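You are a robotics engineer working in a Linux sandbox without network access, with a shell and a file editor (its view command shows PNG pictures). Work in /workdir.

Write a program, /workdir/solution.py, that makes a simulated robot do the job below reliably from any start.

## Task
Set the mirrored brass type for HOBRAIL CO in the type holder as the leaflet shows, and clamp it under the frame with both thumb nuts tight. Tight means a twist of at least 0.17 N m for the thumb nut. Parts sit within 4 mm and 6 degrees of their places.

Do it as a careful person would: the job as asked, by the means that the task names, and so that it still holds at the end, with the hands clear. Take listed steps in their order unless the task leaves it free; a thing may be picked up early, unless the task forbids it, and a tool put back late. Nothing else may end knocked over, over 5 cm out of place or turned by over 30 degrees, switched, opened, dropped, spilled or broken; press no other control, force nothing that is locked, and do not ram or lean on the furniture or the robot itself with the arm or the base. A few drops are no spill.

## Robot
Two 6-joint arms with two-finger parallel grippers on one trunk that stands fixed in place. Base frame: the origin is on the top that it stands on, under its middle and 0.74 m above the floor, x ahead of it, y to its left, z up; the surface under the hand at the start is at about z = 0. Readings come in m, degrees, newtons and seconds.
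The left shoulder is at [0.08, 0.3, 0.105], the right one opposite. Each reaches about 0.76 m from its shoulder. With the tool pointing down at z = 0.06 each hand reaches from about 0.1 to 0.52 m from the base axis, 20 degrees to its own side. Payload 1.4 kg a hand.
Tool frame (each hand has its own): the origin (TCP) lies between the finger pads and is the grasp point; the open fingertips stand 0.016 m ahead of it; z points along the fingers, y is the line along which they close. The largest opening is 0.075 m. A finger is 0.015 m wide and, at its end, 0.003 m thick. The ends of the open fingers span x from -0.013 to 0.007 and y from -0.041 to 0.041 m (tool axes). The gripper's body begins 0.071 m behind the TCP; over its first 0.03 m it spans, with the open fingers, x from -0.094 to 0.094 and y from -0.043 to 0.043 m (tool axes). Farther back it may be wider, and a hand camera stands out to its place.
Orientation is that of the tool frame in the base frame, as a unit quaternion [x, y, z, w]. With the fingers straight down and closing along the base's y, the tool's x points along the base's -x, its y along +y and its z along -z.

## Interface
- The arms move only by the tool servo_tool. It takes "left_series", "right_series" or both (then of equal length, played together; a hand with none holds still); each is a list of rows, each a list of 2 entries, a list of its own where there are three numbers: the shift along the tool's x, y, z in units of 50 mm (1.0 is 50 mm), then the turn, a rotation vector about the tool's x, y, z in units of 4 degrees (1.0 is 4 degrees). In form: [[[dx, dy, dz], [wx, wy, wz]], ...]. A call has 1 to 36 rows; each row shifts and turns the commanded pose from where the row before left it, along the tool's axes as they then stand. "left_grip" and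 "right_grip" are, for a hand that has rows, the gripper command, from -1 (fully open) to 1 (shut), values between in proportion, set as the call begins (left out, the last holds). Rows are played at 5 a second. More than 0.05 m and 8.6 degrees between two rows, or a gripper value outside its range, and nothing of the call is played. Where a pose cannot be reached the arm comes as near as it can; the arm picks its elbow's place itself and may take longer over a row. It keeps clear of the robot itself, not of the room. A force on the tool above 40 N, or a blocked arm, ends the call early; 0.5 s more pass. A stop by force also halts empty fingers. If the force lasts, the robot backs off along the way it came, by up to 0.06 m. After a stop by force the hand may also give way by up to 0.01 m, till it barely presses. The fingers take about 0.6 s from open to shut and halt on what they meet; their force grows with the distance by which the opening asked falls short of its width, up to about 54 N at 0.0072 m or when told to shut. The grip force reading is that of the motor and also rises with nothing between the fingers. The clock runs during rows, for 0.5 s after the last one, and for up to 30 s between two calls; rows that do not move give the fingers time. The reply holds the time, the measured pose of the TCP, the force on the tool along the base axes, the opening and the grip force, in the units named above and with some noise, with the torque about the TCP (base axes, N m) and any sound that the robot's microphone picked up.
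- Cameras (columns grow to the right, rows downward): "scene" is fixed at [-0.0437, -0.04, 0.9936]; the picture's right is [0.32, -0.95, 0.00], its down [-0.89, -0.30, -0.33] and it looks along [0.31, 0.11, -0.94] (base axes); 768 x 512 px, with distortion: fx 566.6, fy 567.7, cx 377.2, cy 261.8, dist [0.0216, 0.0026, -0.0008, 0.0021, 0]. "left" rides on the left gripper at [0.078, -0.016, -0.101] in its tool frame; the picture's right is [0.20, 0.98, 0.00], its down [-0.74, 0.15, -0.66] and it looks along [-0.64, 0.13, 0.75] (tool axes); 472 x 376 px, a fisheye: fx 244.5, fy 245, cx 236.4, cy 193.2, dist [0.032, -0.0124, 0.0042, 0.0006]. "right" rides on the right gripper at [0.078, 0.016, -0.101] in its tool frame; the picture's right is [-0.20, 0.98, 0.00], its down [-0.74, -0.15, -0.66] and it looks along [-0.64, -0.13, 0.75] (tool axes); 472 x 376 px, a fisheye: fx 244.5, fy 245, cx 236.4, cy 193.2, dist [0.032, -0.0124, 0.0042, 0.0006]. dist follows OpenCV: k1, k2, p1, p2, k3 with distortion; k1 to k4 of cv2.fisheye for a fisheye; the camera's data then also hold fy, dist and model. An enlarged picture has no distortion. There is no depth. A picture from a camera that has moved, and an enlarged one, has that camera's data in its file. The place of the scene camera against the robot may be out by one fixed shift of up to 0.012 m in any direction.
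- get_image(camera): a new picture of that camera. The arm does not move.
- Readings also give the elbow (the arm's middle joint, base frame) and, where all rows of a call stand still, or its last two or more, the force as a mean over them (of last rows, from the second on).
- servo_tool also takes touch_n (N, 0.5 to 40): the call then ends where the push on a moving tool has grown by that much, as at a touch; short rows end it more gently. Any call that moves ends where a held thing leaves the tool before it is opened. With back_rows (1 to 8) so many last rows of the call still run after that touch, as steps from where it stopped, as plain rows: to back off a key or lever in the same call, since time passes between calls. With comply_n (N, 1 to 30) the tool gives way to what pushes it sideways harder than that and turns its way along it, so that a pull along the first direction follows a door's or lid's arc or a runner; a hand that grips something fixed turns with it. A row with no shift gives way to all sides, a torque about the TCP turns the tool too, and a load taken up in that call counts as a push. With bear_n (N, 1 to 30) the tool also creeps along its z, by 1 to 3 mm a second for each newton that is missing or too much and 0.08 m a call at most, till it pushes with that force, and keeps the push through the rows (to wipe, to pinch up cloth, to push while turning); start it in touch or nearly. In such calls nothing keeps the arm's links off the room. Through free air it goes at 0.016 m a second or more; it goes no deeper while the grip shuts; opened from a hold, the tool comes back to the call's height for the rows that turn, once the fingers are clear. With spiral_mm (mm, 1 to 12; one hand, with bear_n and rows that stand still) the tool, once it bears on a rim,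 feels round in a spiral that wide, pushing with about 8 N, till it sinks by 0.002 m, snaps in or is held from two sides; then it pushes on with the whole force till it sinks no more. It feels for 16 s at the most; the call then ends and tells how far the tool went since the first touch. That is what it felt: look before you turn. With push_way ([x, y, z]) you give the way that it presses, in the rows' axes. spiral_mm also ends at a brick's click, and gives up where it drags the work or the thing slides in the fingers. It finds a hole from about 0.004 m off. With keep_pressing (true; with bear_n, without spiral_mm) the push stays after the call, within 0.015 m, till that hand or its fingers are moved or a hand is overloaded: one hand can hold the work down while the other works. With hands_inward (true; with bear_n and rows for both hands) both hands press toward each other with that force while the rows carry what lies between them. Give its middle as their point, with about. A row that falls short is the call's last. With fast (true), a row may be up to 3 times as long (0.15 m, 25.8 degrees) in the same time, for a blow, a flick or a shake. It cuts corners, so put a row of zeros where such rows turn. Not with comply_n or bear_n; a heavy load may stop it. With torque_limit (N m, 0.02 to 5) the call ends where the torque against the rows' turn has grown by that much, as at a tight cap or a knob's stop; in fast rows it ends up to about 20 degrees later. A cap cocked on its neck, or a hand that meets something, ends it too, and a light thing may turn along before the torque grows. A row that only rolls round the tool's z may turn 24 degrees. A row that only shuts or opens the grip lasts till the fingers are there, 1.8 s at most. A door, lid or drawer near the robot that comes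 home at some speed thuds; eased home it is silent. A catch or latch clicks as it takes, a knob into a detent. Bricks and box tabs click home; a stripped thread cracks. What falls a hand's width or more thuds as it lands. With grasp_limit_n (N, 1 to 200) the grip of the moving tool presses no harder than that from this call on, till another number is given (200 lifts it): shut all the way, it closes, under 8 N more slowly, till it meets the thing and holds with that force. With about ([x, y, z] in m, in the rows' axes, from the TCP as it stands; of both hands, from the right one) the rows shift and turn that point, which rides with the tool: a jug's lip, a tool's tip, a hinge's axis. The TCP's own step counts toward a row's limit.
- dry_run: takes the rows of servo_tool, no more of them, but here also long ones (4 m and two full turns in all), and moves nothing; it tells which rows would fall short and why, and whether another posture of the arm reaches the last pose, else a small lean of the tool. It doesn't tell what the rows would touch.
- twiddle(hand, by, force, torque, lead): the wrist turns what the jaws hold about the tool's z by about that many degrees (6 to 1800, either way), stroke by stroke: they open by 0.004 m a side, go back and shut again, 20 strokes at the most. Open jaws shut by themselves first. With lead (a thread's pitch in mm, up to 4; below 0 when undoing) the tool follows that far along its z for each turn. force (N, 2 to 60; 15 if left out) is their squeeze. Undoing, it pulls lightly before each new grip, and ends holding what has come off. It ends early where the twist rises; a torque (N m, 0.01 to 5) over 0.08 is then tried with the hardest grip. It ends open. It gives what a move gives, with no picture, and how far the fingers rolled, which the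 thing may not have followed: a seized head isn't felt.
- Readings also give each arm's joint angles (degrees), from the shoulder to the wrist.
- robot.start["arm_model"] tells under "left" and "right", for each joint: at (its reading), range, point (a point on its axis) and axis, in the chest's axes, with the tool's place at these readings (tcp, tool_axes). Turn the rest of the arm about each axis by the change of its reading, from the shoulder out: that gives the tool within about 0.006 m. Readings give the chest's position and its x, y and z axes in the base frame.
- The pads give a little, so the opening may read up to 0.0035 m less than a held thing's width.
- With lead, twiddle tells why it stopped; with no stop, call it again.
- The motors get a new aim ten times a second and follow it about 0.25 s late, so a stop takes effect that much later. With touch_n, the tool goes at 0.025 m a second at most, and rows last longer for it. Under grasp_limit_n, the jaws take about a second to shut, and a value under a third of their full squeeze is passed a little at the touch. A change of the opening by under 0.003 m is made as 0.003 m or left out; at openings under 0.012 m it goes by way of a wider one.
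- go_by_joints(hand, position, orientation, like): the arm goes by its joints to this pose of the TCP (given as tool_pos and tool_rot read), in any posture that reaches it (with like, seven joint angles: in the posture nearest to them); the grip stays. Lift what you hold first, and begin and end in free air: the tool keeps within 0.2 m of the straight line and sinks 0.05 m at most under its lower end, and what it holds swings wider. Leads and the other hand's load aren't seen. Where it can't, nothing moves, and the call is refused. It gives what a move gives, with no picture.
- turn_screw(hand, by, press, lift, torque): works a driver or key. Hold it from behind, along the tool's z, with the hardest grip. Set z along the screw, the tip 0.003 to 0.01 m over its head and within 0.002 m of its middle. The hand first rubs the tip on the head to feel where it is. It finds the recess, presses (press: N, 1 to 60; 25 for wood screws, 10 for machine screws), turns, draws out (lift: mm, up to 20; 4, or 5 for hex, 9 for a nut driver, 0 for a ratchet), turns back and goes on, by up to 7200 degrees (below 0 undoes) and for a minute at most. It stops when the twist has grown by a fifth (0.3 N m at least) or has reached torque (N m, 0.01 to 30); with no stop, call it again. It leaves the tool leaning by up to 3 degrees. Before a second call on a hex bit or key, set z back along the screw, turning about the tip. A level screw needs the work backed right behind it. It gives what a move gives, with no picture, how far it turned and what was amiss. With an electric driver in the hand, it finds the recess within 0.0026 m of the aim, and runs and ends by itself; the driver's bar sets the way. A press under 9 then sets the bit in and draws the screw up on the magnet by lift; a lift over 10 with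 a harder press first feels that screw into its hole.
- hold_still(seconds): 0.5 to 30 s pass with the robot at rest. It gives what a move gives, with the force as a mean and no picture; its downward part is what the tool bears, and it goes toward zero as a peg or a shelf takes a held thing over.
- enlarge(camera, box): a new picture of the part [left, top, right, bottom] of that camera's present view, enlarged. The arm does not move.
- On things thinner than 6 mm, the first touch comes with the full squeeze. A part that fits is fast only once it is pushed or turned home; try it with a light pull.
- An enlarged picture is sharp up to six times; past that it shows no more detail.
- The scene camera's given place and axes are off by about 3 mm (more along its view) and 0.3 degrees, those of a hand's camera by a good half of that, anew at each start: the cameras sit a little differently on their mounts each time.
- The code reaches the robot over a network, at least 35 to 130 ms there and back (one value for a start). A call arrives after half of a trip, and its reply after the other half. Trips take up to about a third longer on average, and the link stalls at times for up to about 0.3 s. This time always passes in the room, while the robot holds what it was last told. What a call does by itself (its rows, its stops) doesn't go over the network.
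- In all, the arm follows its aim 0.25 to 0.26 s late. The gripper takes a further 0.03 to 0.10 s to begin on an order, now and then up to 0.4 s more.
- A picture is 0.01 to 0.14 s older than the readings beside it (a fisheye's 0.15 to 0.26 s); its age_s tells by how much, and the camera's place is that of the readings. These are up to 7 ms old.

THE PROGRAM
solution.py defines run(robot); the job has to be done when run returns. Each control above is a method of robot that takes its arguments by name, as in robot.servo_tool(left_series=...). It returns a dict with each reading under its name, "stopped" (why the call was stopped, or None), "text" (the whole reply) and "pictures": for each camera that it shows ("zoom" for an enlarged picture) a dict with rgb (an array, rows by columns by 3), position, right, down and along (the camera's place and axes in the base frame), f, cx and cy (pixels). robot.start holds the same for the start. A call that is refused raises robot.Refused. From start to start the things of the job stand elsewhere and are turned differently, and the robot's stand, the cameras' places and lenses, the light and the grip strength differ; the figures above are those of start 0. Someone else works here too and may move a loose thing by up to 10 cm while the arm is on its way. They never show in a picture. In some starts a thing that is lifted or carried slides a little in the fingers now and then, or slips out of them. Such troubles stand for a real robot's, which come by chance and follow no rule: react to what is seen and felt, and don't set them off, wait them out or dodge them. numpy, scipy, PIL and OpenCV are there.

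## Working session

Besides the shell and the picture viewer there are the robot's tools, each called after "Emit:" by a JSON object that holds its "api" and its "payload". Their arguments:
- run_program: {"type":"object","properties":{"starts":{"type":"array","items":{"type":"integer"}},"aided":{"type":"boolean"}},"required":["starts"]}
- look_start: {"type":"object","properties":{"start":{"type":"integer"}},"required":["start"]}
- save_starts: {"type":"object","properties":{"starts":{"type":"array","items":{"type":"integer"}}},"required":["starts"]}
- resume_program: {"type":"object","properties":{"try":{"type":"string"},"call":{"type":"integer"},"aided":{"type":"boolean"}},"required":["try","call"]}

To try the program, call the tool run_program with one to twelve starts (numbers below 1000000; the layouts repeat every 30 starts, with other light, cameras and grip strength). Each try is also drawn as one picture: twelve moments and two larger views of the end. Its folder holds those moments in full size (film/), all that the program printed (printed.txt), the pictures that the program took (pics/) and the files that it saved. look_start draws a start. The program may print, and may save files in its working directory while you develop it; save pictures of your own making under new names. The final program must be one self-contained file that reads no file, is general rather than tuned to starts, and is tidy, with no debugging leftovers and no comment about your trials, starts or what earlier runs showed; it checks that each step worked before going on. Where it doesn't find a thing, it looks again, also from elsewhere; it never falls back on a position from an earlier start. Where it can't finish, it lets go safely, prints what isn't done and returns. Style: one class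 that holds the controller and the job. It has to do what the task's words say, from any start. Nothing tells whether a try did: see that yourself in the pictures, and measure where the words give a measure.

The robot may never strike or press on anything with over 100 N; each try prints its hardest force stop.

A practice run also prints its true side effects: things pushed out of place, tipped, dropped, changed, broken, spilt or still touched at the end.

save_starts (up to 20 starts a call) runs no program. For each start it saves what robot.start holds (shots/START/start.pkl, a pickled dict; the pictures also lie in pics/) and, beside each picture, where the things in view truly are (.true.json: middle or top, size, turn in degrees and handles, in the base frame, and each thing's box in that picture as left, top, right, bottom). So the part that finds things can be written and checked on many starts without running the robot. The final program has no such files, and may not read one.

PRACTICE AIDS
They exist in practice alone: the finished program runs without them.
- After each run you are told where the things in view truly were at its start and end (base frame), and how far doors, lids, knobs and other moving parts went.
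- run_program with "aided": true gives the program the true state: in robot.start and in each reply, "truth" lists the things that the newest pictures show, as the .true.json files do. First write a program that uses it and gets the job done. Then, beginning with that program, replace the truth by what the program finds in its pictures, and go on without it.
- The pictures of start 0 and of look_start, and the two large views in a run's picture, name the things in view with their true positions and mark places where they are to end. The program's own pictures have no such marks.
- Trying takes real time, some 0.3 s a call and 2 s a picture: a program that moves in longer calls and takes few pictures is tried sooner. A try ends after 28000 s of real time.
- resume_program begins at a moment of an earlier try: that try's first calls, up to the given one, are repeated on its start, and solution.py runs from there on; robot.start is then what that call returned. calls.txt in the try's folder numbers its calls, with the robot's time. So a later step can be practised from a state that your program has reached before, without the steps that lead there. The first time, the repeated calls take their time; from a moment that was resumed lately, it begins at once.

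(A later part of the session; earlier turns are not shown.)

```bash
cd /workdir && cat src/a_head.py src/b_arm.py
```

```text
"""Sets the mirrored type HOBRAIL CO in its holder and clamps it under the frame.

Parts are found by fitting edge models of them to the camera pictures. Every fit also
refines an estimate of the arm's joint errors, and each grasp and each placement is aimed
from a fresh look through the hand's own camera.

Lengths are in mm and angles in degrees; poses are 4x4 matrices in the base frame.
"""
import functools
import itertools
from types import SimpleNamespace as Record

import cv2
import numpy as np
from numpy.lib.stride_tricks import sliding_window_view
from scipy.ndimage import gaussian_filter1d, maximum_filter, maximum_filter1d
from scipy.optimize import lsq_linear
from scipy.spatial import ConvexHull
from scipy.spatial.transform import Rotation

HANDS = ("left", "right")
JOINTS = [0, 1, 3, 4, 5, 6]
STILL = [[0, 0, 0], [0, 0, 0]]
# The likely sizes of an arm's unknown errors: six joint offsets, the sag of three joints and a shift of the whole.
ARM_ERRORS = np.array([2.0] * 6 + [1.0] * 3 + [6.0, 6.0, 1.5])

# The line in the leaflet's order, from the reader's right; "_" is the spacer.
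LINE = "HOBRAIL_CO"
WIDTHS = {"H": 18.1, "O": 20.4, "B": 15.6, "R": 16.7, "A": 22.0, "I": 12.0, "L": 14.2, "_": 13.0, "C": 19.4}
# Outlines of the mirrored faces seen from above, as x y pairs.
GLYPHS = {
    "H": ["-7.6 7.9 -7.6 -7.9 -3.9 -7.9 -3.9 -1.1 4 -1.1 4 -7.9 7.6 -7.9 7.6 7.9 4 7.9 4 1.6 -3.9 1.6 -3.9 7.9"],
    "O": ["0 7.9 -3.6 7.4 -6.5 5.8 -8.3 3.2 -8.9 0 -8.3 -3.2 -6.5 -5.8 -3.6 -7.4 "
          "0 -7.9 3.6 -7.4 6.5 -5.8 8.3 -3.2 8.9 0 8.3 3.2 6.5 5.8 3.6 7.4",
          "0 5.4 -2.8 4.8 -4.6 2.8 -5.2 0 -4.6 -2.8 -2.8 -4.8 0 -5.4 2.8 -4.8 4.6 -2.8 5.2 0 4.6 2.8 2.8 4.8"],
    "B": ["-3.5 7.4 -4.9 6.1 -5.5 4.5 -5.3 2.2 -3.3 .5 -5.1 -.5 -6.1 -1.9 -6.3 -4.3 -5.6 -6.2 -4.5 -7.2 "
          "-2.1 -7.9 6.4 -7.9 6.4 7.9 -1.2 7.9",
          "-3.3 -2.4 -1.6 -1 3.4 -1 3.4 -5.6 -1.5 -5.6 -3.3 -4.3", "-2.5 4.4 -1 5.5 3.4 5.5 3.4 1.5 -1 1.5 -2.4 2.4"],
    "R": ["6.9 7.9 -1.7 7.9 -3.6 7.3 -5.2 6.2 -6.2 4.3 -6 1.7 -5 0 -3 -1.4 -6.9 -7.9 -3.4 -7.9 .3 -1.9 "
          "3.9 -1.9 3.9 -7.9 6.9 -7.9", "-3 4.1 -1.3 5.4 3.9 5.4 3.9 .7 -1.3 .7 -3 2"],
    "A": ["-2.4 7.9 -9.5 -7.9 -5.6 -7.9 -3.7 -3.9 3.7 -3.9 5.6 -7.9 9.5 -7.9 2.4 7.9", "0 5.4 2.8 -1.3 -2.8 -1.3"],
    "I": ["-2.1 7.9 -2.1 -7.9 2.1 -7.9 2.1 7.9"],
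    "L": ["5.6 7.9 2.5 7.9 2.5 -5.5 -5.6 -5.5 -5.6 -7.9 5.6 -7.9"],
    "C": ["-5.7 6.7 -8 3.9 -4.9 3.1 -3.8 4.5 -2.1 5.3 .2 5.5 2 5.1 3.5 3.9 4.6 1.3 4.6 -.9 3.5 -3.7 1.5 -5.1 "
          "-1 -5.4 -3.5 -4.6 -5.3 -2.5 -8.2 -3.5 -6.4 -6.1 -3 -7.6 0 -7.9 3.2 -7.4 5.8 -6 7.6 -3.4 8.3 0 "
          "7.8 3.3 6.4 5.7 4.4 7.1 1.1 8 -3.1 7.8"],
}
BOARD_TOP, BOARD_SIZE = 12.0, (840.0, 330.0)
FOOT_DEPTH, FOOT_TOP, HEAD_DEPTH, HEAD_TOP, FACE_TOP = 22.0, 10.0, 18.6, 23.2, 25.0
HOLDER_SIZE, SLOT_SIZE, SLOT_FLOOR = (261.0, 55.8, 22.0), (174.4, 23.2), 12.0
STUD_X, STUD_TOP = 114.8, 36.0
FRAME_SIZE, WINDOW_SIZE, FRAME_REST = (257.0, 49.9, 8.0), (174.9, 20.2), 8.0
FRAME_TOP = HOLDER_SIZE[2] + FRAME_SIZE[2]
NUT_RADIUS, NUT_HEIGHT, PITCH = 12.0, 15.0, 1.0

# A finger's corners in the tool frame as (x, distance outward from its pad, z).
FINGER = np.array([[-4, 0, 16], [6, 0, 16], [-4, 3, 16], [6, 3, 16], [8, 0, 8], [8, 4, 8], [-15, 0, 2], [-15, 4, 2],
                   [-62, 0, -62], [-62, 22, -62], [14, 0, -62], [14, 26, -50]], float)
TIP = np.array([1.0, 0.0, 16.0])


def rotation(vector):
    return cv2.Rodrigues(np.radians(np.asarray(vector, float)))[0]


def turn_of(matrix):
    return np.degrees(Rotation.from_matrix(matrix[..., :3, :3]).as_rotvec())


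def pose(place=(0, 0, 0), turn=(0, 0, 0)):
    """The pose at a place, turned by a rotation vector or a matrix."""
    matrix = np.eye(4)
    matrix[:3, :3] = turn if np.ndim(turn) == 2 else rotation(turn)
    matrix[:3, 3] = place
    return matrix


def inverse(matrix):
    return pose(-matrix[:3, :3].T @ matrix[:3, 3], matrix[:3, :3].T)


def carry(matrix, points):
    return np.asarray(points, float) @ matrix[:3, :3].T + matrix[:3, 3]


def nudged(matrix, step):
    """The pose shifted by step[:3] and turned about its own origin by step[3:], in base axes."""
    return pose(matrix[:3, 3] + step[:3], rotation(step[3:]) @ matrix[:3, :3])


def difference(new, old):
    """The step for which nudged(old, step) is new; either may be a stack of poses."""
    return np.concatenate([(new - old)[..., :3, 3], turn_of(new[..., :3, :3] @ old[..., :3, :3].swapaxes(-1, -2))], -1)


def lever(offset):
    """Maps a small step about one point to the same step about a point at that offset."""
    matrix = np.eye(6)
    matrix[:3, 3:] = np.radians(np.cross(np.eye(3), offset).T)
    return matrix


def spread_along(matrix, deviations):
    """The covariance of a step with these deviations along and about a pose's own axes."""
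    root = np.kron(np.eye(2), matrix[:3, :3]) * deviations
    return root @ root.T


def orthonormal(columns):
    u, _, vt = np.linalg.svd(np.array(columns, float).T)
    return u @ vt


def heading(vector):
    return np.degrees(np.arctan2(vector[..., 1], vector[..., 0]))


def wrapped(angle):
    return (angle + 180) % 360 - 180


def pointing_down(place, yaw, lean=0.0):
    """A tool pose with the fingers down, leaning forward, and the camera looking toward yaw."""
    return pose(place, rotation([0, 0, yaw]) @ rotation([0, 180 - lean, 0]))


def rectangle(length, width, z):
    return np.array([[-length, -width, 2 * z], [length, -width, 2 * z], [length, width, 2 * z], [-length, width, 2 * z]]) / 2


def circle(x, radius, z, count=16):
    angles = np.arange(count) * 2 * np.pi / count
    radius *= 1 + 1.6 / count ** 2 * 2
    return np.c_[x + radius * np.cos(angles), radius * np.sin(angles), np.full(count, z)]


def outline(points):
    return list(zip(points, np.roll(points, -1, 0)))


def box_edges(length, width, bottom, top):
    low, high = rectangle(length, width, bottom), rectangle(length, width, top)
    return outline(low) + outline(high) + list(zip(low, high))


def box_corners(low, high):
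    return np.array(list(itertools.product(*zip(low, high))), float)


def solid(points):
    """The planes that bound the convex hull of the points."""
    return np.unique(ConvexHull(points).equations.round(6) + 0.0, axis=0)


def ring_solids(outer, inner, bottom, top):
    (length, width), (gap_x, gap_y) = np.array(outer[:2]) / 2, np.array(inner) / 2
    return [solid(box_corners(low, high)) for side in (-1, 1) for low, high in (
        ((-length, side * gap_y, bottom), (length, side * width, top)),
        ((side * gap_x, -width, bottom), (side * length, width, top)))]


def placed(solids, matrix):
    back = inverse(matrix)
    return [planes @ back for planes in solids]


def hidden(points, eye, solids):
    """Which points have a solid between them and the eye."""
    result = np.zeros(np.broadcast_shapes(points.shape, eye.shape)[:-1], bool)
    for planes in solids:
        near = points @ planes[:, :3].T + planes[:, 3] + 0.15
        far = eye @ planes[:, :3].T + planes[:, 3] + 0.15
        crossing = near / (near - far + 1e-9)
        enter = np.where(near > 0, np.where(far > 0, 2, crossing), 0).max(-1)
        result |= enter < np.where(far > 0, crossing, 1).min(-1)
    return result


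def clearance(points, solids):
    """How far each point stays outside the solids, at least."""
    return np.min([(points @ planes[:, :3].T + planes[:, 3]).max(1) for planes in solids] + [np.full(len(points), 999)], axis=0)


def make_shape(name, edges, solids, corners, step, flanks=()):
    """Samples a part's edges. Flanks (start, end, normal) on round faces show only on the outline."""
    points, runs, normals = [], [], []
    for start, end, normal in [(*edge, np.zeros(3)) for edge in edges] + list(flanks):
        start, end = np.array(start, float), np.array(end, float)
        count = max(1, round(np.linalg.norm(end - start) / step))
        points += [start + (end - start) * (i + 0.5) / count for i in range(count)]
        runs += [(end - start) / count] * count
        normals += [normal] * count
    return Record(name=name, points=np.array(points), runs=np.array(runs), normals=np.array(normals),
                  solids=solids, corners=corners, glyph=None, rests=[np.eye(4)], period=180, brass=False,
                  small=np.ptp(corners[:, 0]) < 50)


def round_flanks(x, radius, bottom, top):
    return [((x + radius * c, radius * s, bottom), (x + radius * c, radius * s, top), np.array([c, s, 0]))
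            for c, s in zip(np.cos(np.arange(24) * np.pi / 12), np.sin(np.arange(24) * np.pi / 12))]


def resting(corners, turn):
    """The pose in which a part so turned lies on z = 0, with its middle over the origin."""
    turned = corners @ rotation(turn).T
    middle = (turned.min(0) + turned.max(0)) / 2
    return pose([-middle[0], -middle[1], -turned[:, 2].min()], turn)


def block_shape(letter):
    x, foot, head = WIDTHS[letter] / 2, FOOT_DEPTH / 2, HEAD_DEPTH / 2
    half = [(foot, 0), (foot, FOOT_TOP), (head, FOOT_TOP), (head, HEAD_TOP)]
    profile = half + [(-y, z) for y, z in half[::-1]]
    sides = [np.array([(side, y, z) for y, z in profile]) for side in (-x, x)]
    edges = outline(sides[0]) + outline(sides[1]) + list(zip(*sides))
    loops = [np.array(text.split(), float).reshape(-1, 2) for text in GLYPHS.get(letter, [])]
    faces = [np.c_[loop, np.full(len(loop), FACE_TOP)] for loop in loops]
    solids = [solid(box_corners((-x, -foot, 0), (x, foot, FOOT_TOP))),
              solid(box_corners((-x, -head, 0), (x, head, HEAD_TOP)))]
    shape = make_shape(letter, edges + [edge for face in faces for edge in outline(face)], solids,
                       np.vstack(sides + faces[:1]), 2.2)
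    shape.period = 180 if letter in "HOI_" else 360
    tipped = 90 + np.degrees(np.arctan2(foot - head, HEAD_TOP - FOOT_TOP))
    turns = [(0, 0, 0), (0, 90, 0), (tipped, 0, 0), (0, 180, 0), (0, -90, 0), (-tipped, 0, 0)]
    shape.rests = [resting(shape.corners, turn) for turn in turns]
    shape.width, shape.plane, shape.brass = 2 * x, FACE_TOP if loops else HEAD_TOP, bool(loops)
    shape.grasps = grasp_choices([(1, HEAD_DEPTH, [0, 0, 15.8]), (0, 2 * x, [0, 0, 8]), (2, shape.plane, [0, 0, shape.plane / 2])])
    rim = np.vstack([np.linspace(FINGER[a], FINGER[b], 40) for a, b in ((0, 6), (6, 8), (1, 4), (4, 10))])
    for grasp in shape.grasps:
        # To be set, a block must stand proud of the fingers on the side that meets its neighbour.
        pads = carry(grasp.pose, rim)
        excess = max(0, pads[pads[:, 2] < HEAD_TOP + 0.5, 0].max(initial=0) - x + 0.5)
        grasp.final = grasp.axis == 1 and grasp.pose[2, 2] < -0.85 and excess < x + 2.5
        grasp.pose[0, 3] -= excess * grasp.final
    if loops:
        mask = cv2.fillPoly(np.zeros((240, 240), np.uint8), [np.int32(loop * 10 + 120) for loop in loops], 255)
        grid = np.array(list(itertools.product(np.arange(-x + 1, x - 0.9, 0.8), np.arange(-8.4, 8.5, 0.8))))
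        cells = np.int32(grid * 10 + 120)
        shape.glyph = Record(points=np.c_[grid, np.full(len(grid), FACE_TOP)],
                             ink=cv2.GaussianBlur(mask, (0, 0), 4)[cells[:, 1], cells[:, 0]] / 255)
    return shape


def nut_shape():
    face, low, high = circle(0, 10.85, NUT_HEIGHT, 24), circle(0, 11.65, 4.8, 24), circle(0, 11.65, 13.6, 24)
    collar = circle(0, 6, 0, 16)
    edges = [edge for loop in (face, low, collar, circle(0, 3.7, NUT_HEIGHT, 12), circle(0, 3.7, 0, 12)) for edge in outline(loop)]
    solids = [solid(np.vstack(loops) * [0.99, 0.99, 1]) for loops in ((face, low, high), (collar, collar + [0, 0, 5]))]
    shape = make_shape("nut", edges, solids, np.vstack([face, low, high, collar]), 2.5, round_flanks(0, 11.8, 5, 13.6))
    shape.rests += [resting(shape.corners, turn) for turn in ((0, 90, 0), (0, 180, 0))]
    shape.width, shape.plane, shape.period, shape.brass = 2 * NUT_RADIUS, NUT_HEIGHT, 0, True
    plumb = Record(pose=pose([0, 0, 23.5], [0, 180, 0]), width=shape.width, final=True)
    leaning = [grasp for grasp in grasp_choices([(1, shape.width, [0, 0, 8.5])], 4.5, 0) if grasp.pose[1, 1] > 0 and grasp.pose[2, 2] > -0.99]
    shape.grasps = [Record(pose=pose(turn=[0, 0, yaw]) @ grasp.pose, width=grasp.width, axis=1, final=grasp.final)
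                    for yaw in range(0, 360, 30) for grasp in [plumb] + leaning]
    return shape


def grasp_choices(axes, overshoot=0.0, rise=5.0):
    """Tool poses in a part's frame, for (closing axis, width, point between the fingertips) entries."""
    choices = []
    angles = np.add.outer([0, 90, 180, 270], [0, 15, 26, 37.5, 52.5, 64, 75]).ravel()
    for (axis, width, point), sign, angle in itertools.product(axes, (1, -1), angles):
        closing = sign * np.eye(3)[axis]
        forward = rotation(closing * angle) @ -np.eye(3)[0 if axis == 2 else 2]
        turn = np.c_[np.cross(closing, forward), closing, forward]
        tip = point + forward * [overshoot, 0, 0] + [0, 0, rise * abs(turn[2, 0])]
        choices.append(Record(pose=pose(tip - turn @ TIP, turn), width=width, axis=axis, final=False))
    return choices


def holder_shape():
    length, width, top = HOLDER_SIZE
    edges = box_edges(length, width, 0, top) + box_edges(*SLOT_SIZE, SLOT_FLOOR, top)
    solids = ring_solids(HOLDER_SIZE, SLOT_SIZE, 0, top)
    solids.append(solid(np.vstack([rectangle(length, width, z) for z in (0, SLOT_FLOOR)])))
    flanks = []
    for x in (-STUD_X, STUD_X):
        edges += outline(circle(x, 2.05, STUD_TOP, 8))
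        flanks += round_flanks(x, 3, top, STUD_TOP - 1)
        solids.append(solid(np.vstack([circle(x, 2.6, top, 8), circle(x, 2.6, STUD_TOP - 1, 8)])))
    shape = make_shape("holder", edges, solids, np.vstack([rectangle(length, width, z) for z in (0, top)]), 4, flanks)
    shape.width, shape.plane, shape.grasps = width, top, grasp_choices([(1, width, [0, 0, 7])])
    return shape


def frame_shape():
    length, width, top = FRAME_SIZE
    edges = box_edges(length, width, 0, top) + box_edges(*WINDOW_SIZE, 0, top)
    edges += outline(circle(-STUD_X, 3.25, top, 12)) + outline(circle(STUD_X, 3.25, top, 12))
    shape = make_shape("frame", edges, ring_solids(FRAME_SIZE, WINDOW_SIZE, 0, top),
                       np.vstack([rectangle(length, width, z) for z in (0, top)]), 4)
    shape.width, shape.plane, shape.grasps = width, top, grasp_choices([(1, width, [0, 0, 2.3])])
    for grasp in shape.grasps:
        # Held a little off its middle, the frame shows the end of its window to the hand's camera.
        grasp.pose[0, 3] += 12 * np.sign(grasp.pose[0, 0])
        grasp.final = grasp.pose[2, 2] < -0.8
    return shape


def joined(shape, others):
    """A shape with other (shape, pose) pairs fixed to it."""
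    members = [(shape, np.eye(4))] + others
    return Record(**{**vars(shape),
                     "points": np.vstack([carry(where, member.points) for member, where in members]),
                     "runs": np.vstack([member.runs @ where[:3, :3].T for member, where in members]),
                     "normals": np.vstack([member.normals @ where[:3, :3].T for member, where in members]),
                     "solids": [planes for member, where in members for planes in placed(member.solids, where)]})


def board_shape():
    top = rectangle(*BOARD_SIZE, 0)
    shape = make_shape("board", outline(top), [], top, 12)
    shape.plane = 0
    return shape


def pad_shape(opening):
    """The outline of both pads near their tips, in the tool frame."""
    edges = [edge for y in (-opening / 2, opening / 2) for edge in
             (((-3.5, y, 16), (5.5, y, 16)), ((-4.5, y, 15.4), (-12.5, y, 6)))]
    return make_shape("pads", edges, [], FINGER, 1.0)


def hand_hulls(opening):
    """The corners of the two fingers, the gripper's body and the wrist, in the tool frame."""
    fingers = [(FINGER + [0, opening / 2, 0]) * [1, side, 1] for side in (-1, 1)]
    return fingers + [box_corners((-70, -45, -100), (42, 45, -66)), box_corners((-32, -32, -220), (32, 32, -100))]


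@functools.cache
def hand_points(opening):
    """Points spread over the fingers, the body, the camera and the wrist, in the tool frame."""
    left, right, _, wrist = hand_hulls(opening)
    points = [list(itertools.product(np.linspace(-94, 94, 18), np.linspace(-43, 43, 9), [-71])),
              list(itertools.product([-94, 98], np.linspace(-43, 43, 9), [-101])), box_corners((64, -30, -125), (98, 30, -93)), wrist]
    for hull in (left, right):
        edges = {tuple(sorted(edge)) for face in ConvexHull(hull).simplices for edge in outline(face)}
        points += [np.linspace(hull[a], hull[b], int(np.linalg.norm(hull[a] - hull[b]) / 11) + 2) for a, b in edges]
    return np.unique(np.vstack(points), axis=0)


class TypeSetter:
    """Controls both arms and does the job."""

    def __init__(self, robot):
        self.robot = robot
        self.state = robot.start
        self.random = np.random.default_rng(0)
        self.arms = {hand: self.make_arm(hand) for hand in HANDS}
        self.scene = Record(lens=robot.start["pictures"]["scene"], errors=np.zeros(1), spread=np.eye(1) * 8.0 ** 2)
        self.shapes = {letter: block_shape(letter) for letter in WIDTHS}
        self.shapes.update(nut=nut_shape(), holder=holder_shape(), frame=frame_shape())
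        self.holder, self.frame = self.make_part("holder"), self.make_part("frame")
        self.blocks = [self.make_part(letter) for letter in LINE]
        self.nuts = [self.make_part("nut") for _ in range(2)]
        self.parts = [self.holder, self.frame] + self.blocks + self.nuts
        self.board, self.frame_home, self.walls, self.rests = None, None, [], []

    def make_part(self, name):
        """A part's record: pose is where it lies, trace where it was lost, seat its pose in the holder once it is set."""
        return Record(shape=self.shapes[name], pose=None, trace=None, raised=0.0, seat=None, gap=0.0, turned=0.0)

    # ---- Kinematics ----

    def make_arm(self, hand):
        start = self.robot.start
        model, lens = start["arm_model"][hand], start["pictures"][hand]
        chest = pose(np.array(start["chest position"]) * 1000, orthonormal(start["chest axes"]))
        axes, points = np.array(model["axis"], float)[JOINTS] @ chest[:3, :3].T, carry(chest, np.array(model["point"])[JOINTS] * 1000)
        axes /= np.linalg.norm(axes, axis=1, keepdims=True)
        twists = np.zeros((6, 4, 4))
        twists[:, :3, :3], twists[:, :3, 3] = np.cross(np.eye(3), axes[:, None]), np.cross(points, axes)
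        return Record(zero=np.array(model["at"], float)[JOINTS], limits=np.array(model["range"], float)[JOINTS],
                      points=points, axes=axes, twists=twists, side=1 if hand == "left" else -1,
                      tool=chest @ pose(np.array(model["tcp"]) * 1000, orthonormal(model["tool_axes"])),
                      lens=lens, mount=inverse(self.reading(hand)) @ self.camera_pose(lens), mount_error=np.zeros(3),
                      errors=np.zeros(12), spread=np.diag(ARM_ERRORS ** 2),
                      load=None, grasp=None, aim=None, holder_seen=None, misses=[])

    def reading(self, hand):
        return pose(np.array(self.state[hand + "_tool_pos"]) * 1000,
                    Rotation.from_quat(self.state[hand + "_tool_rot"]).as_matrix())

    def joints(self, hand):
        return np.array(self.state[hand + "_joint angles"], float)[JOINTS]

    def opening(self, hand):
        return self.state[hand + "_grip_width"] * 1000

    def chain(self, hand, joints):
        """The tool's pose at a set of joint angles, or at each of many, and each joint's axis and a point on it."""
        arm = self.arms[hand]
        angles = np.radians(joints - arm.zero)[..., None, None]
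        links = np.eye(4) + np.sin(angles) * arm.twists + (1 - np.cos(angles)) * (arm.twists @ arm.twists)
        for i in range(1, 6):
            links[..., i, :, :] = links[..., i - 1, :, :] @ links[..., i, :, :]
        axes, points = ((links[..., :3, :3] @ vectors[..., None])[..., 0] for vectors in (arm.axes, arm.points))
        return links[..., 5, :, :] @ arm.tool, axes, points + links[..., :3, 3]

    def forward(self, hand, joints):
        """The tool's pose at these joint angles and its change per degree of each."""
        matrix, axes, points = self.chain(hand, joints)
        shifts = np.radians(np.cross(axes, matrix[..., None, :3, 3] - points))
        return matrix, np.concatenate([shifts, axes], -1).swapaxes(-1, -2)

    def corrected(self, hand, joints):
        """The tool's true pose at these readings and its change with the arm's errors."""
        errors = self.arms[hand].errors
        load, actual = -self.forward(hand, joints)[1][..., 2, 1:4] / 5, joints + errors[:6]
        actual[..., 1:4] += load * errors[6:9]
        matrix, jacobian = self.forward(hand, actual)
        matrix[..., :3, 3] += errors[9:]
        sag = jacobian[..., 1:4] * load[..., None, :]
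        return matrix, np.concatenate([jacobian, sag, np.broadcast_to(np.eye(6, 3), sag.shape)], -1)

    def tool(self, hand):
        """The best estimate of the tool's true pose."""
        joints = self.joints(hand)
        return self.corrected(hand, joints)[0] @ inverse(self.forward(hand, joints)[0]) @ self.reading(hand)

    def first_guess(self, hand, target):
        arm = self.arms[hand]
        bearing = heading(target[..., :2, 3] - arm.points[0, :2])
        joints = np.array([0, 20, 85, 70, 90, 0]) + np.multiply.outer(bearing, [arm.axes[0, 2], 0, 0, 0, 0, 0])
        joints[..., 5] = wrapped(heading(-target[..., :3, 0]) - bearing) * self.chain(hand, joints)[1][..., 5, 2]
        return joints

    def solve(self, hand, target):
        """The joint readings for a true tool pose, or for each of many, and how far they keep from their limits."""
        joints, (low, high) = self.first_guess(hand, target), self.arms[hand].limits.T
        for _ in range(14):
            matrix, jacobian = self.corrected(hand, joints)
            error, jacobian = difference(target, matrix), jacobian[..., :6]
            reached = abs(error).max(-1) < 0.03
            if reached.all():
                break
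            back = jacobian.swapaxes(-1, -2)
            step = np.linalg.solve(back @ jacobian + 1e-3 * np.eye(6), back @ error[..., None])[..., 0]
            joints = joints + step / np.maximum(1, abs(step).max(-1, keepdims=True) / 30)
        slack = np.minimum(np.minimum(joints - low, high - joints).min(-1), self.base_room(hand, joints) + 5)
        return joints, np.where(reached, slack, -99)

    def closest(self, hand, target, margin):
        """The joint readings, a margin inside their limits, that bring the tool nearest to a true pose."""
        joints, slack = self.solve(hand, target)
        if slack > margin:
            return joints
        low, high = (self.arms[hand].limits + [margin, -margin]).T
        low[2] += 15
        joints = self.first_guess(hand, target).clip(low, high)
        for _ in range(12):
            matrix, jacobian = self.corrected(hand, joints)
            bounds = np.maximum(low - joints, -20) - 1e-6, np.minimum(high - joints, 20) + 1e-6
            joints = joints + lsq_linear(jacobian[:, :6], difference(target, matrix), bounds, method="bvls").x
        return joints

    def base_room(self, hand, joints):
        """How far the hand, at these joint readings, stays from what the robot allows near the arms' bases."""
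        arm = self.arms[hand]
        marks = np.array([[88, -16 * arm.side, -84, 1], [-19, 33, -63, 1], [-19, -33, -63, 1], [0, 0, 0, 1], [0, 0, -190, 1]])
        balls = marks @ self.chain(hand, joints)[0].swapaxes(-1, -2)
        own = np.hypot(np.linalg.norm(balls[..., :2] - arm.points[0, :2], axis=-1), np.maximum(0, balls[..., 2] - 110))
        other = np.linalg.norm(balls[..., :2] - arm.points[0, :2] * [1, -1], axis=-1)
        return np.minimum(own - [82, 113, 113, 0, 0], other - [110, 140, 140, 150, 150]).min(-1)

    def limbs(self, hand, joints):
        """An arm's bulk at these joint angles, as solids."""
        tool, _, (base, shoulder, elbow, wrist, _, _) = self.chain(hand, joints)
        knee = elbow + (elbow - shoulder) * 0.18
        ball = np.vstack([np.eye(3) * 48, np.eye(3) * -48, box_corners((-30,) * 3, (30,) * 3)])
        links = [solid(np.vstack([ball + start, ball + end])) for start, end in ((base, shoulder), (shoulder, knee), (knee, wrist))]
        return links + [solid(np.vstack([ball + wrist, carry(tool, np.vstack(hand_hulls(75) + [[90, 0, -100]]))]))]

    # ---- Motion ----

    def call(self, name, **arguments):
        reply = getattr(self.robot, name)(**arguments)
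        if "t" in reply:
            self.state = reply
        return reply

    def rows(self, start, end, step):
        """Rows that lead from one pose to another in a straight line."""
        change = inverse(start) @ end
        shift, turn = change[:3, 3], turn_of(change)
        count = int(max(1, np.ceil(np.linalg.norm(shift) / step), np.ceil(np.linalg.norm(turn) / min(8, step))))
        return [[(rotation(turn * i / count).T @ shift / count / 50).tolist(), (turn / count / 4).tolist()]
                for i in range(count)]

    def play(self, hand, rows, **options):
        """Plays rows and tells whether they ran to their end."""
        for first in range(0, len(rows), 36):
            reply = self.call("servo_tool", **{hand + "_series": rows[first:first + 36]}, **options)
            if reply["stopped"] or "out of reach" in reply["text"]:
                return False
        return True

    def move(self, hand, *targets, step=15, settle=1, margin=2.5, onward=False, **options):
        """Moves the tool straight through true poses, from where it is or onward from its last aim."""
        arm = self.arms[hand]
        here, rows = arm.aim if onward else self.reading(hand), []
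        for target in targets:
            there = self.forward(hand, self.closest(hand, target, margin))[0]
            rows += self.rows(here, there, step)
            here = arm.aim = there
        return self.play(hand, rows + [STILL] * settle, **options)

    def shift(self, hand, offset, **options):
        """Moves the tool by an offset along the base axes."""
        return self.move(hand, pose(offset) @ self.tool(hand), **options)

    def grip(self, hand, opening, **options):
        command = float(np.clip(1 - 2 * opening / 75, -1, 1))
        self.play(hand, [STILL] * 3, **{hand + "_grip": command}, **options)

    def travel(self, hand, target, height=100):
        """Rises, swings over to a pose by the joints and comes down on it; tells whether it got there."""
        for margin in (4, 8, 12):
            first, last = (self.closest(hand, pose([0, 0, max(0, height - matrix[2, 3])]) @ matrix, margin)
                           for matrix in (self.tool(hand), target))
            count = int(abs(last - first).max() / 6) + 1
            way = [self.corrected(hand, first + (last - first) * i / count)[0] for i in range(count + 1)]
            for matrix in way[1:-1]:
                matrix[2, 3] = max(matrix[2, 3], height)
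            if self.move(hand, *way, target, step=35, settle=2, margin=margin):
                return True
            if self.state["stopped"]:
                break
        return False
```

```bash
cd /workdir && cat src/c_vision.py
```

```text
    # ---- Pictures ----

    @staticmethod
    def camera_pose(picture):
        return pose(np.array(picture["position"]) * 1000, orthonormal([picture[key] for key in ("right", "down", "along")]))

    def frame_box(self, camera, points):
        """The part of a camera's view that holds the points, or None if they are out of sight."""
        lens = self.scene.lens if camera == "scene" else self.arms[camera].lens
        eye = self.camera_pose(lens) if camera == "scene" else self.tool(camera) @ self.arms[camera].mount
        local = carry(inverse(eye), points)
        radius = np.linalg.norm(local[:, :2], axis=1) + 1e-9
        angle = np.arctan2(radius, local[:, 2])
        reach = np.tan(np.minimum(angle, 1.4)) if camera == "scene" else angle * (1 + lens["dist"][0] * angle ** 2)
        pixels = local[:, :2] * (reach / radius * lens["f"])[:, None] + [lens["cx"], lens["cy"]]
        size = np.array(lens["rgb"].shape[1::-1])
        low, high = np.clip(pixels.min(0), 0, size), np.clip(pixels.max(0), 0, size)
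        if (high - low).min() < 4:
            return None
        half = np.minimum(np.maximum((high - low) / 2, size / 12), 135 if camera != "scene" else size / 2)
        middle = np.clip((low + high) / 2, half, size - half)
        return np.r_[middle - half, middle + half].clip(0).tolist()

    def shoot(self, camera, points):
        """An enlarged picture of the points, with the camera's corrected pose."""
        box = self.frame_box(camera, points)
        if box is None:
            return None
        picture = self.call("enlarge", camera=camera, box=box)["pictures"]["zoom"]
        view = Record(camera=camera, image=cv2.GaussianBlur(np.log(picture["rgb"].astype(np.float32) + 25), (0, 0), 0.6),
                      focal=picture["f"], centre=np.array([picture["cx"], picture["cy"]]), given=self.camera_pose(picture))
        self.register(view)
        return view

    def register(self, view):
        """Works out, from the present calibration, where a picture was taken and what blocks its view."""
        if view.camera == "scene":
            view.pose = pose([0, 0, self.scene.errors[0]]) @ view.given
            view.device, view.pivot, view.basis, view.hulls = self.scene, view.pose[:3, 3], np.eye(6)[:, 2:3], []
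            view.jitter = np.diag([0.1, 0.1, 0.1, 0.05, 0.05, 0.01]) ** 2
            view.blockers = [planes for hand in HANDS for planes in self.limbs(hand, self.joints(hand))]
            return
        hand = view.camera
        arm, tool = self.arms[hand], self.tool(hand)
        view.pose = tool @ pose(arm.mount_error) @ inverse(self.reading(hand)) @ view.given
        view.device, view.pivot, view.basis = arm, tool[:3, 3], self.corrected(hand, self.joints(hand))[1]
        view.jitter = np.diag([1.8, 1.8, 1.3, 0.4, 0.4, 0.4]) ** 2
        view.hulls = [carry(tool, hull) for hull in hand_hulls(self.opening(hand))]
        view.blockers = [solid(hull) - [0, 0, 0, 0.5] for hull in view.hulls]

    @staticmethod
    def project(view, points):
        """The pixels of points, and which of them lie in the picture."""
        local = (points - view.pose[:3, 3]) @ view.pose[:3, :3]
        pixels = local[..., :2] / np.maximum(local[..., 2:], 1) * view.focal + view.centre
        inside = (local[..., 2] > 20) & (pixels > 2).all(-1) & (pixels < np.array(view.image.shape[1::-1]) - 3).all(-1)
        return pixels, inside

    @staticmethod
    def sample(view, pixels):
        return cv2.remap(view.image, pixels.astype(np.float32), None, cv2.INTER_LINEAR, borderMode=cv2.BORDER_REPLICATE)

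    @staticmethod
    def facing(shape, eye):
        """Which of a shape's edge points show from an eye given in its own frame."""
        sight = eye - shape.points
        across = abs((sight * shape.normals).sum(-1)) <= 0.13 * np.linalg.norm(sight[..., :2], axis=-1)
        return across & ~hidden(shape.points, eye, shape.solids)

    def obstacles(self, *but):
        """The solids of all parts but the given ones."""
        return [planes for part in self.parts if all(part is not other for other in but)
                and (where := self.whereabouts(part)) is not None for planes in placed(part.shape.solids, where)]

    def assembly(self, part):
        """A part's shape, for the holder with all that is set in it, and the parts that make it up."""
        members = [other for other in self.parts if other.seat is not None and part is self.holder]
        return joined(part.shape, [(other.shape, other.seat) for other in members]), [part] + members

    def whereabouts(self, part):
        for hand, arm in self.arms.items():
            if arm.load is part:
                return self.tool(hand) @ inverse(arm.grasp)
        return part.pose if part.seat is None else self.holder.pose @ part.seat

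    # ---- Model fitting ----

    def edge_profiles(self, view, shape, where, shown, reach):
        """Looks for edges across each model edge: their offsets, strengths and change with the pose."""
        points = carry(where, shape.points[shown])
        pixels, inside = self.project(view, points)
        run = self.project(view, points + shape.runs[shown] @ where[:3, :3].T)[0] - pixels
        length = np.linalg.norm(run, axis=1, keepdims=True) + 1e-6
        along = run / length
        across = along @ [[0, 1], [-1, 0]]
        grid = (pixels[:, None, None] + across[:, None, None] * np.arange(-reach - 2, reach + 3)[:, None]
                + (along * length.clip(2, 20))[:, None, None] * np.linspace(-0.4, 0.4, 5)[:, None, None])
        profile = self.sample(view, grid.reshape(len(points), -1, 2)).reshape(len(points), 5, -1, 3).mean(1)
        slope = np.sqrt(((profile[:, 2:] - profile[:, :-2]) ** 2).mean(2))
        before, here, after = slope[:, :-2], slope[:, 1:-1], slope[:, 2:]
        offsets = np.arange(-reach, reach + 1) + np.clip((before - after) / np.minimum(before - 2 * here + after, -1e-6) / 2, -0.5, 0.5)
        strengths = ((here > before) & (here >= after) & inside[:, None]) * here ** 2 / (here ** 2 + 0.05 ** 2)
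        depth = np.maximum((points - view.pose[:3, 3]) @ view.pose[:3, 2], 1)[:, None]
        pull = np.c_[across * view.focal, -(across * (pixels - view.centre)).sum(1)] / depth @ view.pose[:3, :3].T
        return offsets, strengths, np.c_[pull, np.radians(np.cross(points - where[:3, 3], pull))]

    def fit(self, view, shape, guess, spread, occluders, start=None):
        """Fits a shape's pose to the picture's edges, given a guess with a covariance; None if it is out of sight."""
        where = guess if start is None else start
        prior, eye = np.linalg.inv(spread), view.pose[:3, 3]

        def showing():
            points = carry(where, shape.points)
            shown = self.facing(shape, carry(inverse(where), eye))
            total = shown.sum()
            shown &= self.project(view, points)[1]
            shown[shown] = ~hidden(points[shown], eye, occluders)
            return shown, shown.sum() / total

        shown, share = showing()
        if shown.sum() < 16:
            return None
        jacobian = self.edge_profiles(view, shape, where, shown, 1)[2]
        scale = np.sqrt((jacobian[:, :3] ** 2).sum(1).mean())
        search = spread if start is None else np.linalg.inv(prior + jacobian.T @ jacobian / len(jacobian) * 4 / scale ** 2)
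        blur = min(14, np.sqrt(np.einsum("ij,jk,ik", jacobian, search, jacobian) / len(jacobian)) / 1.5)
        while blur > 1:
            reach = int(blur * 5) + 3
            _, strengths, jacobian = self.edge_profiles(view, shape, where, shown, reach)
            reward = (0.7 * np.minimum(gaussian_filter1d(strengths, blur) * blur * 2.5, 1)
                      + 0.3 * gaussian_filter1d(maximum_filter1d(strengths, int(blur) + 1), blur / 2))
            reward[:, [0, -1]] = reward.mean()
            step, moved = np.zeros(6), difference(where, guess)
            for _ in range(5):
                trials = step + self.random.standard_normal((700, 6)) @ np.linalg.cholesky(search).T
                trials[0] = step
                cells = np.clip(np.rint(trials @ jacobian.T).astype(int) + reach, 0, 2 * reach)
                merit = 400 * reward[np.arange(len(reward)), cells].mean(1) - (((trials + moved) @ prior) * (trials + moved)).sum(1)
                best = trials[np.argsort(-merit)[:30]]
                step, search = best[:8].mean(0), 0.7 * np.cov(best.T) + 0.3 * search
            where = nudged(where, step)
            search = np.linalg.inv(prior + jacobian.T @ jacobian / len(jacobian) * 9 / blur ** 2)
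            blur /= 2.4
        shown, share = showing()
        if shown.sum() < 16:
            return None
        for width in np.array([2, 1.6, 1.3, 1.1, 1, 1, 1]) * max(0.8, scale / 4):
            offsets, strengths, jacobian = self.edge_profiles(view, shape, where, shown, int(3 * width) + 1)
            weights = strengths * np.exp(-0.5 * (offsets / width) ** 2)
            total = weights.sum(1)
            trust = total / (total + 0.15)
            gain = min(1, 60 / len(total)) / max(0.8, scale / 4) ** 2
            information = prior + gain * (jacobian.T * trust) @ jacobian
            pull = gain * (jacobian.T * trust) @ ((weights * offsets).sum(1) / (total + 1e-9))
            where = nudged(where, np.linalg.solve(information, pull - prior @ difference(where, guess)))
        moved = difference(where, guess)
        return Record(shape=shape, pose=where, guess=guess, spread=np.linalg.inv(information), prior=spread, share=share,
                      score=np.minimum(weights.max(1) * 1.2, 1).mean(), strain=np.sqrt(moved @ prior @ moved), shown=shown, view=view)

    def best_fit(self, view, shape, guess, spread, occluders, starts=()):
        """The best of fits from the given starts and, while none is convincing, from random ones."""
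        best, root = None, np.linalg.cholesky(spread)
        for attempt, start in enumerate([*starts, None] + [nudged(guess, root @ self.random.normal(0, 1.2, 6)) for _ in range(7)]):
            if best is not None and best.score > 0.9 - 0.02 * attempt and attempt >= len(starts):
                break
            found = self.fit(view, shape, guess, spread, occluders, start)
            if found and (best is None or found.score - 0.003 * found.strain ** 2 > best.score - 0.003 * best.strain ** 2):
                best = found
        return best

    def view_spread(self, view, where, place, turn):
        """How far a lying part may seem to be from its guess: by its own freedom and by the camera's errors."""
        move = lever(where[:3, 3] - view.pivot)
        camera = view.basis @ view.device.spread @ view.basis.T + view.jitter
        return move @ camera @ move.T + np.diag([place, place, 0.4, 0.15, 0.15, turn]) ** 2

    def absorb(self, found):
        """Learns the camera's errors from a fit, and returns the part's pose as it then appears."""
        view, device = found.view, found.view.device
        gain = -device.spread @ (lever(found.guess[:3, 3] - view.pivot) @ view.basis).T @ np.linalg.inv(found.prior)
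        device.errors = device.errors + gain @ difference(found.pose, found.guess)
        device.spread = device.spread - gain @ (found.prior - found.spread) @ gain.T
        relative = inverse(view.pose) @ found.pose
        self.register(view)
        return view.pose @ relative

    def glyph_match(self, view, shape, where, occluders):
        """How well the block's top shows its letter, from -1 to 1."""
        points = carry(where, shape.glyph.points)
        pixels, shown = self.project(view, points)
        shown &= ~hidden(points, view.pose[:3, 3], occluders)
        if shown.mean() < 0.5:
            return 0.0
        return np.nan_to_num(np.corrcoef(self.sample(view, pixels[None, shown])[0].mean(1), shape.glyph.ink[shown])[0, 1])

    # ---- Search on a plane ----

    def edge_maps(self, view, centre, radius, cell):
        """Edge strength in eight directions, on a grid in the level plane through centre."""
        half = int(radius / cell)
        steps = np.arange(-2 * half, 2 * half + 1) * cell / 2
        points = np.dstack([*np.meshgrid(steps, steps), np.zeros((len(steps),) * 2)]) + centre
        pixels, inside = self.project(view, points)
        image = cv2.GaussianBlur(self.sample(view, pixels), (0, 0), 0.8)
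        dx, dy = (cv2.Sobel(image, cv2.CV_32F, i, 1 - i, scale=0.25) for i in (1, 0))
        power, cos, sin = (dx * dx + dy * dy).mean(2) + 1e-9, (dx * dx - dy * dy).mean(2), 2 * (dx * dy).mean(2)
        ridge = (power / cv2.dilate(power, np.ones((3, 3)))) ** 2
        strength = inside * ridge * power / (power + 0.06 ** 2)
        layers = []
        for angle in np.arange(8) * np.pi / 4:
            match = np.maximum(0, (cos * float(np.cos(angle)) + sin * float(np.sin(angle))) / power) ** 2
            layers.append(cv2.GaussianBlur(cv2.dilate(strength * match, np.ones((3, 3))), (0, 0), 1.0)[::2, ::2])
        return Record(layers=np.array(layers), origin=centre - [half * cell, half * cell, 0], cell=cell, eye=view.pose[:3, 3])

    @staticmethod
    def cast(maps, points):
        """The cells of the edge maps in which points appear."""
        rays = points - maps.eye
        scale = (maps.origin[2] - maps.eye[2]) / np.minimum(rays[..., 2:], -5)
        return (maps.eye + rays * scale - maps.origin)[..., :2] / maps.cell

    def blank(self, maps, corners, margin):
        """Wipes the edges of a known thing from the maps."""
        mask = np.zeros(maps.layers.shape[1:], np.uint8)
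        hull = cv2.convexHull(np.int32(self.cast(maps, corners).clip(-2e4, 2e4)))
        cv2.polylines(cv2.fillConvexPoly(mask, hull, 1), [hull], True, 1, int(2 * margin / maps.cell) + 1)
        maps.layers[:, mask > 0] = 0

    def sweep(self, maps, shape, guess, yaws, radius, peaks=1):
        """Scores a part turned by each yaw and shifted about a guess; returns (score, pose) pairs, best first."""
        stride = max(1, len(shape.points) // 170)
        shape = Record(points=shape.points[::stride], runs=shape.runs[::stride], normals=shape.normals[::stride],
                       solids=shape.solids, corners=shape.corners)
        middle = carry(guess, shape.corners).mean(0)
        lying = np.array([pose(middle, [0, 0, yaw]) @ pose(-middle) @ guess for yaw in yaws])
        turns, places = lying[:, :3, :3], lying[:, None, :3, 3]
        shown = self.facing(shape, (maps.eye - places) @ turns)
        cells, ends = (self.cast(maps, points @ turns.transpose(0, 2, 1) + places)
                       for points in (shape.points, shape.points + shape.runs))
        runs = ends - cells
        weights = (np.linalg.norm(runs, axis=-1).clip(0, 4 / maps.cell) * shown).astype(np.float32)
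        bins = np.rint(np.arctan2(runs[..., 1], runs[..., 0]) * 8 / np.pi + 4).astype(int) % 8
        span = int(radius / maps.cell)
        windows = sliding_window_view(maps.layers, (2 * span + 1,) * 2, axis=(1, 2))
        cells = np.rint(cells).astype(int) - span
        shown &= ((cells >= 0) & (cells < windows.shape[1])).all(-1)
        results = []
        for i, use in enumerate(shown):
            scores = np.tensordot(weights[i, use], windows[bins[i, use], cells[i, use, 1], cells[i, use, 0]], 1)
            for _ in range(peaks):
                row, column = np.unravel_index(scores.argmax(), scores.shape)
                offset = np.array([column - span, row - span, 0]) * maps.cell
                results.append((scores[row, column] / weights[i].sum(), pose(offset) @ lying[i]))
                scores[max(0, row - 20):row + 21, max(0, column - 20):column + 21] = 0
        return sorted(results, key=lambda result: -result[0])

    def locate(self, view, part, guess, place, turn):
        """Finds a lying part near a guess that is good to place (mm) and turn (degrees); None if it is not there."""
        shape, members = self.assembly(part)
        spread = self.view_spread(view, guess, place, turn)
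        size = np.ptp(shape.corners[:, 0]) / 2
        cell = 1.0 if size < 30 else 2.0
        radius, swing = 2.5 * np.sqrt(spread[0, 0] + spread[1, 1]), 2.5 * np.sqrt(spread[5, 5])
        count = int(swing * size / cell / 100)
        maps = self.edge_maps(view, guess[:3, 3] + [0, 0, shape.plane], radius + size + 45, cell)
        starts = self.sweep(maps, shape, guess, np.linspace(-swing, swing, 2 * count + 3) * (count > 0), radius)
        return self.best_fit(view, shape, guess, spread, view.blockers + self.obstacles(*members), [None, starts[0][1], starts[1][1]])

    # ---- Calibration ----

    def calibrate_mount(self, hand):
        """Finds where the camera sits against the open fingertips."""
        arm, pads = self.arms[hand], pad_shape(self.opening(hand))
        tool = self.tool(hand)
        view = self.shoot(hand, carry(tool, box_corners((-16, -46, 0), (12, 46, 22))))
        found = self.fit(view, pads, tool, spread_along(tool, [2, 2, 2, 0.01, 0.01, 0.01]), [])
        if found is None or found.score < 0.7:
            return False
        arm.mount_error = arm.mount_error - (inverse(tool) @ found.pose)[:3, 3]
        return True
```

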